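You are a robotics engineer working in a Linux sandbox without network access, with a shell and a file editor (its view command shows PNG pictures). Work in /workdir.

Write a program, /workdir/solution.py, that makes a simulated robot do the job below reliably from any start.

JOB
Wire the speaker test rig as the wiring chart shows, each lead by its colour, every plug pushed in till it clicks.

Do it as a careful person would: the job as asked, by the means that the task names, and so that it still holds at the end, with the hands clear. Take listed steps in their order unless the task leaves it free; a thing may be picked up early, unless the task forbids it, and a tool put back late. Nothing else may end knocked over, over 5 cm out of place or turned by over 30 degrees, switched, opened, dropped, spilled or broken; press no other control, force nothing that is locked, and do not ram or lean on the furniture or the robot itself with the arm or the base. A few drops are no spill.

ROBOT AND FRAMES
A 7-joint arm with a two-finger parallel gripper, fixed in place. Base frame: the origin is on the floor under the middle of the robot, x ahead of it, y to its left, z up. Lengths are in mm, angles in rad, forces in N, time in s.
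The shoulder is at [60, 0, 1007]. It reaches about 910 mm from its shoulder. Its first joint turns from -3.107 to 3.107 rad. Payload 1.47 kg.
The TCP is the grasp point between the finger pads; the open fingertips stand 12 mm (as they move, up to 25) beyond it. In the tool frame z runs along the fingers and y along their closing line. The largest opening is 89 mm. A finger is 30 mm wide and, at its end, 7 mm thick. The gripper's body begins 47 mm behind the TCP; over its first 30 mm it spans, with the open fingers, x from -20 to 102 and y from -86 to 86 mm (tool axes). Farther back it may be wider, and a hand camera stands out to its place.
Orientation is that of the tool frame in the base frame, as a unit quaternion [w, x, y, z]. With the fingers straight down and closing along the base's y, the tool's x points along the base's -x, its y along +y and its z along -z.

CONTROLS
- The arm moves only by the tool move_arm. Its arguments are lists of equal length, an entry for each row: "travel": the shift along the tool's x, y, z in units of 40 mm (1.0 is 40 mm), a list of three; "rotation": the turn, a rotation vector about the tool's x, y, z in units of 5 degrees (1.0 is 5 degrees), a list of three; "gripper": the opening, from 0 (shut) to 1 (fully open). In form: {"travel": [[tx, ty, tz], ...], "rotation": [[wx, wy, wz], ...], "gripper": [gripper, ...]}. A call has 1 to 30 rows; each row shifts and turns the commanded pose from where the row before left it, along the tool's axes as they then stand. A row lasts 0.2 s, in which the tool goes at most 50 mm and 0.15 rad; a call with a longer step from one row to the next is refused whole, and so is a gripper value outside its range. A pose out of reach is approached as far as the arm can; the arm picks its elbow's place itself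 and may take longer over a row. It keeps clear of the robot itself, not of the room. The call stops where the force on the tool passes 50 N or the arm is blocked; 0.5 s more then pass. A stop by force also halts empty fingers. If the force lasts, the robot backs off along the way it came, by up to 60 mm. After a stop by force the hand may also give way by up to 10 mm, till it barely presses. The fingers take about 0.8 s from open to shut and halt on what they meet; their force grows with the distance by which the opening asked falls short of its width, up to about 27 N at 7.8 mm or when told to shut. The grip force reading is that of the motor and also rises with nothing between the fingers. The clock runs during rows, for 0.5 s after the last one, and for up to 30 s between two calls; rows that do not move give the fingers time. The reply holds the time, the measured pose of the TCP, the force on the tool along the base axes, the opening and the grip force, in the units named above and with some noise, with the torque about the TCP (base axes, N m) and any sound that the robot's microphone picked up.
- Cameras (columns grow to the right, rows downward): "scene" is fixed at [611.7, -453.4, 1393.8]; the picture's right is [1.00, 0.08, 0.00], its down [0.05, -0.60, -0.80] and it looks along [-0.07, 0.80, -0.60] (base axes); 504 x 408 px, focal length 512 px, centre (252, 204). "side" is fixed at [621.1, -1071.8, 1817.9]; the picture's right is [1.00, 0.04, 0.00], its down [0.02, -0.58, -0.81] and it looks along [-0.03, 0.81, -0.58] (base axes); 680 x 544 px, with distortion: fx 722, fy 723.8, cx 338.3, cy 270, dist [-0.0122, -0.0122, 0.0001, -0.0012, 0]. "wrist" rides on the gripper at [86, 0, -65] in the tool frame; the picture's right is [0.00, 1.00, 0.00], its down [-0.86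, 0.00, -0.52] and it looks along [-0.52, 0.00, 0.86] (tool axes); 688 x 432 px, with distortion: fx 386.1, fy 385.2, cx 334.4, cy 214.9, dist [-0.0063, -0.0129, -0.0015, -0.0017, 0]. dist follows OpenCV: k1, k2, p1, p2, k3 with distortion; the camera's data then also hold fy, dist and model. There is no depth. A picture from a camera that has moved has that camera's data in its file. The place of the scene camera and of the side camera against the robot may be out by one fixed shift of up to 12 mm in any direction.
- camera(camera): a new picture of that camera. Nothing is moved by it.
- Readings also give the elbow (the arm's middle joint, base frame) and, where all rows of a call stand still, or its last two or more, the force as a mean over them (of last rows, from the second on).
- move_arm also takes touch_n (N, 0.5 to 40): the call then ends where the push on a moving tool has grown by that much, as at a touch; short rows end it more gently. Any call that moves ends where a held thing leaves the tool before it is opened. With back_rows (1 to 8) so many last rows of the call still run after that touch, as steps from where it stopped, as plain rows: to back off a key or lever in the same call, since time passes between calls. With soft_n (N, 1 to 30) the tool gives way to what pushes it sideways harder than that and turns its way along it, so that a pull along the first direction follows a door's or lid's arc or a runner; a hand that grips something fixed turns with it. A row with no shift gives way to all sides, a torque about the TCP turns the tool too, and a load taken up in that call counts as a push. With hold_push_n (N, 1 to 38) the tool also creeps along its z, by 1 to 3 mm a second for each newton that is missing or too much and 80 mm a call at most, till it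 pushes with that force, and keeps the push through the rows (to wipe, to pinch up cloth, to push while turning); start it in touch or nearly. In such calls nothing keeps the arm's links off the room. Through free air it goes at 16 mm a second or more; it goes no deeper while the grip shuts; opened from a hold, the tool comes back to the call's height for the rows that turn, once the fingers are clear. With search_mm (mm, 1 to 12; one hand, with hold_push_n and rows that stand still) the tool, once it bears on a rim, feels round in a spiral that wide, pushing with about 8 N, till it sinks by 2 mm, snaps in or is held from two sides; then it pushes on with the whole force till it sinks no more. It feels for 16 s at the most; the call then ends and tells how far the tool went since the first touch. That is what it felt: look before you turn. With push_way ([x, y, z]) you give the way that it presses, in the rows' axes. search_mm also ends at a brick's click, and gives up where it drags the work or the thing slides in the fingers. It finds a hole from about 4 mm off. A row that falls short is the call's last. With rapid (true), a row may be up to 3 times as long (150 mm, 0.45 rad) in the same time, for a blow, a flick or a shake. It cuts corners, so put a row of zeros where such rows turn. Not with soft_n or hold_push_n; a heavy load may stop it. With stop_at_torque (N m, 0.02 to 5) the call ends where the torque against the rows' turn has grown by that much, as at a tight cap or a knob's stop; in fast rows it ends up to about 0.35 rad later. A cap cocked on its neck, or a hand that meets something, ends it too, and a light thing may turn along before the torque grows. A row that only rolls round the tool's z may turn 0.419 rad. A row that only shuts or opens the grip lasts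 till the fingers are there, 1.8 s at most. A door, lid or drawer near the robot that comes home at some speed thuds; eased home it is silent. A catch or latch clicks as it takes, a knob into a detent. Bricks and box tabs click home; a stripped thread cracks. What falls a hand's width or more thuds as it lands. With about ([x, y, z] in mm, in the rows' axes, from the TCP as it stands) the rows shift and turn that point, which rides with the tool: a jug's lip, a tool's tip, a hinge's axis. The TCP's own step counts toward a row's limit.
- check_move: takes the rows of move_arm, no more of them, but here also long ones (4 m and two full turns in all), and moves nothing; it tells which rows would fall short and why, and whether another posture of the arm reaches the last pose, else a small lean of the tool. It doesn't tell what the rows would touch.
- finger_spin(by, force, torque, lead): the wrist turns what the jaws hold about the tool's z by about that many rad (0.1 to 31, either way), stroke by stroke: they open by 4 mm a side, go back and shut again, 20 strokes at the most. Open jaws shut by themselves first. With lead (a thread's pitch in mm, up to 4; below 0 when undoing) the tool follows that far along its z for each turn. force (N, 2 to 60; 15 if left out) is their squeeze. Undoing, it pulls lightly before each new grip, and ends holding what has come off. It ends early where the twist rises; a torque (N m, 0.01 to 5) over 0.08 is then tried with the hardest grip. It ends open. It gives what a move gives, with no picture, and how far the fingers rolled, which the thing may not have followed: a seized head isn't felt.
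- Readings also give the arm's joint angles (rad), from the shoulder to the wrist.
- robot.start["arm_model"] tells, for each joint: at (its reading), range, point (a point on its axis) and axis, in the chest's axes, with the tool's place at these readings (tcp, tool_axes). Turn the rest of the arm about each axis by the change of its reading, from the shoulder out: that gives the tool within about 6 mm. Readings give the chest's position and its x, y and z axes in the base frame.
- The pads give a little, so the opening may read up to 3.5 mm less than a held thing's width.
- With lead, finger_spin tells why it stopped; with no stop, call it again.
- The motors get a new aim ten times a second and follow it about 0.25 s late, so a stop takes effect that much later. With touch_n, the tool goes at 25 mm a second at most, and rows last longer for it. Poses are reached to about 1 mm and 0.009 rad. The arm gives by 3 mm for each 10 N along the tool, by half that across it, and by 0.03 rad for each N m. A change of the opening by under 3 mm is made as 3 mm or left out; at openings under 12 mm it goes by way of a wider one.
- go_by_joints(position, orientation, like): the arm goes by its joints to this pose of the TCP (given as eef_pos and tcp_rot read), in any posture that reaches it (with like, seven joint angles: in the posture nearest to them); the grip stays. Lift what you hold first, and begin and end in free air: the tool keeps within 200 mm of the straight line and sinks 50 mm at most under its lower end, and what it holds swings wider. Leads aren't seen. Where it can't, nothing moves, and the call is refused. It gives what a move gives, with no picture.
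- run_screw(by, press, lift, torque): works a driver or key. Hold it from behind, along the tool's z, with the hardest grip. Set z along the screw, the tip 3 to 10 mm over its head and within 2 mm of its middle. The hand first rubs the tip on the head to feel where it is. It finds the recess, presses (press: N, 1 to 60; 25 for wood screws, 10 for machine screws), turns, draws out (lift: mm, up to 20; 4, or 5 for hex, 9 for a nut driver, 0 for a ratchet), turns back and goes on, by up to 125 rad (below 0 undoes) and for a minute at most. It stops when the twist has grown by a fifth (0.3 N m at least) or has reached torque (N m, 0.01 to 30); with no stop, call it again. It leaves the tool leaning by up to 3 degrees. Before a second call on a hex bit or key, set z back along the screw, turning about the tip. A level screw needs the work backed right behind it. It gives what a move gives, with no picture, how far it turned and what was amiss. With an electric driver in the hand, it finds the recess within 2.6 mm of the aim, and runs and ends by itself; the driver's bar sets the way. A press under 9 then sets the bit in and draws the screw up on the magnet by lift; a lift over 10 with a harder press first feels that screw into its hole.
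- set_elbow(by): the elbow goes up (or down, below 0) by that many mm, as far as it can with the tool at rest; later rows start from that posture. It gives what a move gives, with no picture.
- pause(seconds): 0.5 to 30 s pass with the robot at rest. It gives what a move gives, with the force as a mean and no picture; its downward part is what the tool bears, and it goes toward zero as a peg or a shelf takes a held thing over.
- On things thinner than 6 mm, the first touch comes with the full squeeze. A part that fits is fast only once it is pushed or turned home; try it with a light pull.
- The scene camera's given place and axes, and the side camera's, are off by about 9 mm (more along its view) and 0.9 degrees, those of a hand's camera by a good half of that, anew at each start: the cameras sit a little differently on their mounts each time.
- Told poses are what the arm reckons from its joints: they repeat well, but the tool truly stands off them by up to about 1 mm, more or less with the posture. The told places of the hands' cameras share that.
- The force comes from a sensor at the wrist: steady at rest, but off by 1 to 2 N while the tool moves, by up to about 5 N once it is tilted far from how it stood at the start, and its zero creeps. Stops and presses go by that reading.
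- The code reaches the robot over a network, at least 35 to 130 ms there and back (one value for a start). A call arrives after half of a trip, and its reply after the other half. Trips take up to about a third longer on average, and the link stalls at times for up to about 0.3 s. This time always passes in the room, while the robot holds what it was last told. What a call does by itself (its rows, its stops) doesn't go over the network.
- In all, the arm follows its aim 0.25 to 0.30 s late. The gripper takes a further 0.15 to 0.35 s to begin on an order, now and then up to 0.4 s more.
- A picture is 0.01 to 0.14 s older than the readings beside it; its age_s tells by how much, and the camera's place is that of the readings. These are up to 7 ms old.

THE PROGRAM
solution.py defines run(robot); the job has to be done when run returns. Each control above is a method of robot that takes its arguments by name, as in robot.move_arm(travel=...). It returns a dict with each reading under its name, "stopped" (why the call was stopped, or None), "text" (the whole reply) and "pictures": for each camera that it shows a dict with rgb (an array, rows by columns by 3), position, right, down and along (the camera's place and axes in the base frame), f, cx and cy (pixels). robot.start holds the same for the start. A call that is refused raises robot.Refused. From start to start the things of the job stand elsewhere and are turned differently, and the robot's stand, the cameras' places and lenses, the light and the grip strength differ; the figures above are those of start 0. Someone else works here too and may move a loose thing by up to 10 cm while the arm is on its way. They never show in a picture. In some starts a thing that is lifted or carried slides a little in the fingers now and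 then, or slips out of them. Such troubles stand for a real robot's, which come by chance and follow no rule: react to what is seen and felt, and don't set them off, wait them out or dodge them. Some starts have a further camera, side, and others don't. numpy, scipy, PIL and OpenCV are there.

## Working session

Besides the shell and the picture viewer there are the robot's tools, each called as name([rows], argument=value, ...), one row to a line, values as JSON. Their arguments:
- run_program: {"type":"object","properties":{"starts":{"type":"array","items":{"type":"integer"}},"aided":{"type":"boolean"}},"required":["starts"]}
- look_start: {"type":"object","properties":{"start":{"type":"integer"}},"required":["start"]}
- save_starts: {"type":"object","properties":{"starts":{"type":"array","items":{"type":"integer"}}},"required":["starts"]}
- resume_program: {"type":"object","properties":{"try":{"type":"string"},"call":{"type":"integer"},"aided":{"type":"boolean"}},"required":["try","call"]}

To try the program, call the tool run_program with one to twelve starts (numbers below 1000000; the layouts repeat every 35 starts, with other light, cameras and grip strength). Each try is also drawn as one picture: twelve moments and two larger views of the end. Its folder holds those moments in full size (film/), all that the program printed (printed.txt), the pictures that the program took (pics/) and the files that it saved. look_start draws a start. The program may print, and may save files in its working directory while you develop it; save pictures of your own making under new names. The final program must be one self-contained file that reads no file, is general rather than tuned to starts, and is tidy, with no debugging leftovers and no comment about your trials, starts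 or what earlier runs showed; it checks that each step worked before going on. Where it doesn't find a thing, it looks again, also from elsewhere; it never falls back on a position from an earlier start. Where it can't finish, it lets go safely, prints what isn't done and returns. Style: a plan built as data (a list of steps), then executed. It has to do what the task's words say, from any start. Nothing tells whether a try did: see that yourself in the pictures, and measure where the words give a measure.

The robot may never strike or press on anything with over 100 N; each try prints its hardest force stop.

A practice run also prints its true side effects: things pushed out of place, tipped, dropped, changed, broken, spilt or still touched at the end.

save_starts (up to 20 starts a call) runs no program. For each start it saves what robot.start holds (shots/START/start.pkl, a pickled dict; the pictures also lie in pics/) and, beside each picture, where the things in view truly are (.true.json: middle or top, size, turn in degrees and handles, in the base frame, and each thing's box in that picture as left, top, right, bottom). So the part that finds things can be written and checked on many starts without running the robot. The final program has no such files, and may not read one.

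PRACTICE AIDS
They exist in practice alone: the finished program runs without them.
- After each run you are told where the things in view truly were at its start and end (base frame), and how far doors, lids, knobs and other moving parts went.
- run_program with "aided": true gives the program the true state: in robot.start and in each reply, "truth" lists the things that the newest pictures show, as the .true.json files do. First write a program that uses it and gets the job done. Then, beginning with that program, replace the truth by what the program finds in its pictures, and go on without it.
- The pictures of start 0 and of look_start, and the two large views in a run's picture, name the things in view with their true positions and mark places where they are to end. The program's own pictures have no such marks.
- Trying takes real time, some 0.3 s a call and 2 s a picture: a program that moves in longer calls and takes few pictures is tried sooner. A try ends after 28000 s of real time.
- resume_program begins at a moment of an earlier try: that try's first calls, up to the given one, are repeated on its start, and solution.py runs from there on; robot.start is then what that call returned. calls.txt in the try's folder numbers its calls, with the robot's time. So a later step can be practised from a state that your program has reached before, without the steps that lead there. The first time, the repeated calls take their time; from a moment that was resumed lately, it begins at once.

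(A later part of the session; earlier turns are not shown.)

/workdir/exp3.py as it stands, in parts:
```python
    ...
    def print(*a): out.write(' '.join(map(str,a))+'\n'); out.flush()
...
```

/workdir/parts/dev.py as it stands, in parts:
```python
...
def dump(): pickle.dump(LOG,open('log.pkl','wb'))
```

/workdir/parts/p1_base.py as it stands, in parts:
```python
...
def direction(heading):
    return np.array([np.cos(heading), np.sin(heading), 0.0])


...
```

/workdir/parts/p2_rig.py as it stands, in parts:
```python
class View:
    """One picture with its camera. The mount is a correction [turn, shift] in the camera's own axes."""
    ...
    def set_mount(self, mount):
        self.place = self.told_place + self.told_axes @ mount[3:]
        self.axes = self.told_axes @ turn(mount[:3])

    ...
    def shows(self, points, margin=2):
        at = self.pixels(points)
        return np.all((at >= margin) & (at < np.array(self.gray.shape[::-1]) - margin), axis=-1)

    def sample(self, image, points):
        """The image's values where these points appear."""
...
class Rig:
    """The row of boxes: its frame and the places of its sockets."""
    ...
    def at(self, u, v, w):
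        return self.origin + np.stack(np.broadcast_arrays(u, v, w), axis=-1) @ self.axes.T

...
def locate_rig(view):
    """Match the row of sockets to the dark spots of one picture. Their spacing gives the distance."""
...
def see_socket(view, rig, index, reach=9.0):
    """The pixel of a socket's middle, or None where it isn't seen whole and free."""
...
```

View /workdir/tmp/c.png

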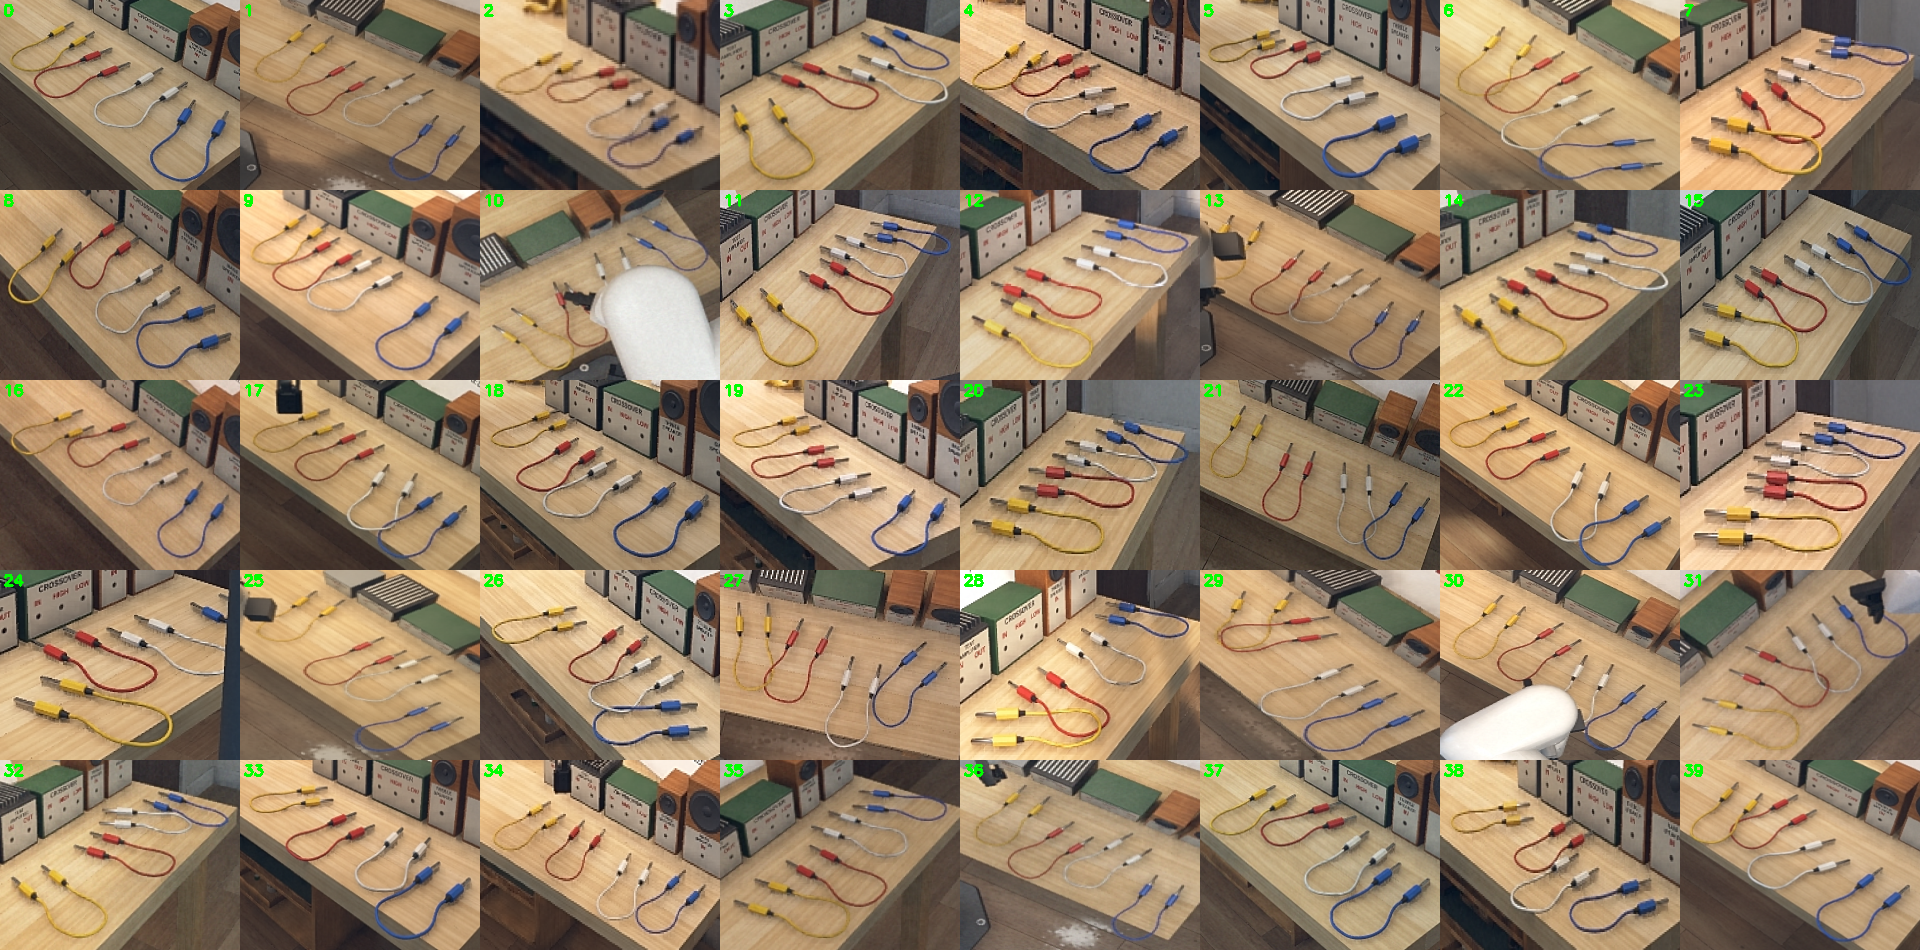

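```bash
cd /workdir && cat > t8.py <<'EOF'
exec(open('parts/p1_base.py').read()+open('parts/p2_rig.py').read())
import pickle
np.set_printoptions(suppress=True,linewidth=220,precision=2)
def adjust(sightings, rig, mount):
    def misses(x):
        trial = Rig(x[6:9], x[9] / 100)
        errors = [x[:3] / 3, x[3:6] / 15]
        for view, numbers, pixels in sightings:
            view.set_mount(x[:6] * [.01, .01, .01, 1, 1, 1])
            errors.append((view.pixels(trial.sockets[numbers]) - pixels).ravel())
        return np.concatenate(errors)
    fit = least_squares(misses, np.r_[mount * [100, 100, 100, 1, 1, 1], rig.origin, rig.heading * 100], loss="soft_l1")
    return Rig(fit.x[6:9], fit.x[9] / 100), fit.x[:6] * [.01, .01, .01, 1, 1, 1]
D={}
for run in ['006_start0','006_start9','006_start10','008_start15','009_start4','010_start0','011_start0']:
    L=pickle.load(open(f'runs/{run}/log.pkl','rb'))
    rig=locate_rig(View([l for l in L if l['tag']=='first'][0]['pic'])); obs=[]
    for l in L:
        if l['tag']=='cal':
            v=View(l['pic']); o=[(i,see_socket(v,rig,i)) for i in range(8)]; o=[a for a in o if a[1] is not None]
            if o: obs.append((v,np.array([a[0] for a in o]),np.array([a[1] for a in o])))
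    rig,mount=adjust(obs,rig,np.zeros(6)); D[run]=(rig.origin,rig.heading,mount,[l for l in L if 'pic' in l and l.get('truth')])
    C={}
    for l in D[run][3]:
        if l['tag']!='cal': continue
        v=View(l['pic'],mount); g=rig.at(np.arange(-300,250,7)[:,None],np.arange(-220,-30,7),0); g=g[v.shows(g)]
        if len(g)<200: continue
        wood=np.median(v.sample(v.rgb,g),axis=0)
        for t in l['truth']:
            if 'plug' in t['name']:
                ax=direction(np.radians(t['yaw']+90)); c=np.array(t['centre'])
                for nm,s in ((t['name'],np.linspace(-18,-2,5)),('cone',np.linspace(-32,-29,3)),('pin',np.linspace(15,30,4))):
                    p=c+s[:,None]*ax
                    if v.shows(p).all():
                        col=np.median(v.sample(v.rgb,p),axis=0); q=np.log((col+4)/(wood+4)); C.setdefault(nm,[]).append([q[0]-q[1],q[1]-q[2],q.mean()])
    print(run,wood)
    for k in sorted(C): print('   %-12s'%k,*np.percentile(C[k],[20,50,80],axis=0).T)
pickle.dump(D,open('tmp/D.pkl','wb'))
EOF
python3 t8.py | awk 'NR<=42'
```

```text
006_start0 [162.69 139.16 105.16]
   blue plug    [-0.69 -0.64 -0.59] [-0.78 -0.77 -0.74] [-0.51 -0.46 -0.37]
   cone         [-0.3  -0.25 -0.22] [-0.38 -0.36 -0.33] [-1.27 -1.18 -1.1 ]
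   pin          [-0.07 -0.05 -0.04] [-0.15 -0.11 -0.08] [-0.44 -0.38 -0.3 ]
   red plug     [0.73 0.83 0.86] [-0.26 -0.23 -0.2 ] [-0.73 -0.66 -0.58]
   white plug   [-0.14 -0.13 -0.12] [-0.22 -0.21 -0.15] [0.18 0.22 0.25]
   yellow plug  [0.04 0.06 0.07] [0.62 0.72 0.81] [-0.4  -0.31 -0.25]
006_start9 [184.19 151.07 113.26]
   blue plug    [-0.66 -0.64 -0.47] [-0.82 -0.81 -0.72] [-0.56 -0.51 -0.39]
   cone         [-0.24 -0.19 -0.14] [-0.4  -0.34 -0.31] [-1.3  -1.1  -0.99]
   pin          [-0.14 -0.1  -0.06] [-0.22 -0.19 -0.14] [-0.57 -0.51 -0.39]
   red plug     [0.8  0.82 0.89] [-0.24 -0.22 -0.19] [-0.66 -0.56 -0.5 ]
   white plug   [-0.14 -0.13 -0.12] [-0.22 -0.21 -0.19] [0.21 0.23 0.27]
   yellow plug  [0.04 0.05 0.05] [0.72 0.82 0.88] [-0.34 -0.22 -0.19]
006_start10 [179.78 148.17 109.5 ]
   blue plug    [-0.63 -0.6  -0.47] [-0.81 -0.78 -0.74] [-0.53 -0.47 -0.37]
   cone         [-0.2  -0.15 -0.11] [-0.35 -0.3  -0.27] [-1.15 -1.03 -0.93]
   pin          [-0.09 -0.07 -0.05] [-0.19 -0.16 -0.15] [-0.56 -0.47 -0.39]
   red plug     [0.73 0.77 0.87] [-0.32 -0.23 -0.17] [-0.84 -0.65 -0.52]
   white plug   [-0.14 -0.13 -0.11] [-0.23 -0.21 -0.2 ] [0.1  0.18 0.22]
   yellow plug  [0.01 0.03 0.07] [0.59 0.7  0.89] [-0.37 -0.33 -0.14]
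008_start15 [202.46 174.09 136.07]
   blue plug    [-0.62 -0.58 -0.55] [-0.81 -0.81 -0.8 ] [-0.71 -0.65 -0.59]
   cone         [-0.2  -0.17 -0.15] [-0.33 -0.3  -0.28] [-1.09 -1.   -0.94]
   pin          [-0.12 -0.11 -0.09] [-0.21 -0.19 -0.17] [-0.59 -0.53 -0.48]
   red plug     [0.76 0.84 0.92] [-0.25 -0.22 -0.2 ] [-0.73 -0.64 -0.54]
   white plug   [-0.14 -0.13 -0.11] [-0.22 -0.21 -0.19] [0.13 0.19 0.22]
   yellow plug  [0.04 0.06 0.08] [0.67 0.73 0.85] [-0.38 -0.31 -0.21]
009_start4 [193.75 153.35 113.92]
   blue plug    [-0.68 -0.61 -0.5 ] [-0.83 -0.82 -0.77] [-0.62 -0.61 -0.52]
   cone         [-0.23 -0.17 -0.14] [-0.38 -0.34 -0.31] [-1.2  -1.08 -1.01]
   pin          [-0.09 -0.07 -0.05] [-0.19 -0.17 -0.14] [-0.56 -0.5  -0.46]
   red plug     [0.77 0.85 0.92] [-0.26 -0.24 -0.21] [-0.7  -0.66 -0.57]
   white plug   [-0.14 -0.13 -0.11] [-0.22 -0.21 -0.2 ] [0.16 0.18 0.22]
   yellow plug  [0.03 0.05 0.07] [0.6  0.65 0.82] [-0.39 -0.33 -0.21]
010_start0 [195.24 167.52 127.32]
   blue plug    [-0.71 -0.68 -0.62] [-0.8  -0.78 -0.76] [-0.66 -0.5  -0.48]
   cone         [-0.26 -0.21 -0.17] [-0.39 -0.33 -0.29] [-1.24 -1.12 -0.98]
   pin          [-0.08 -0.07 -0.06] [-0.16 -0.14 -0.13] [-0.48 -0.42 -0.38]
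   red plug     [0.69 0.75 0.81] [-0.24 -0.22 -0.2 ] [-0.71 -0.54 -0.46]
   white plug   [-0.14 -0.13 -0.13] [-0.22 -0.22 -0.2 ] [0.12 0.21 0.23]
   yellow plug  [0.05 0.06 0.07] [0.67 0.71 0.83] [-0.39 -0.25 -0.19]
```

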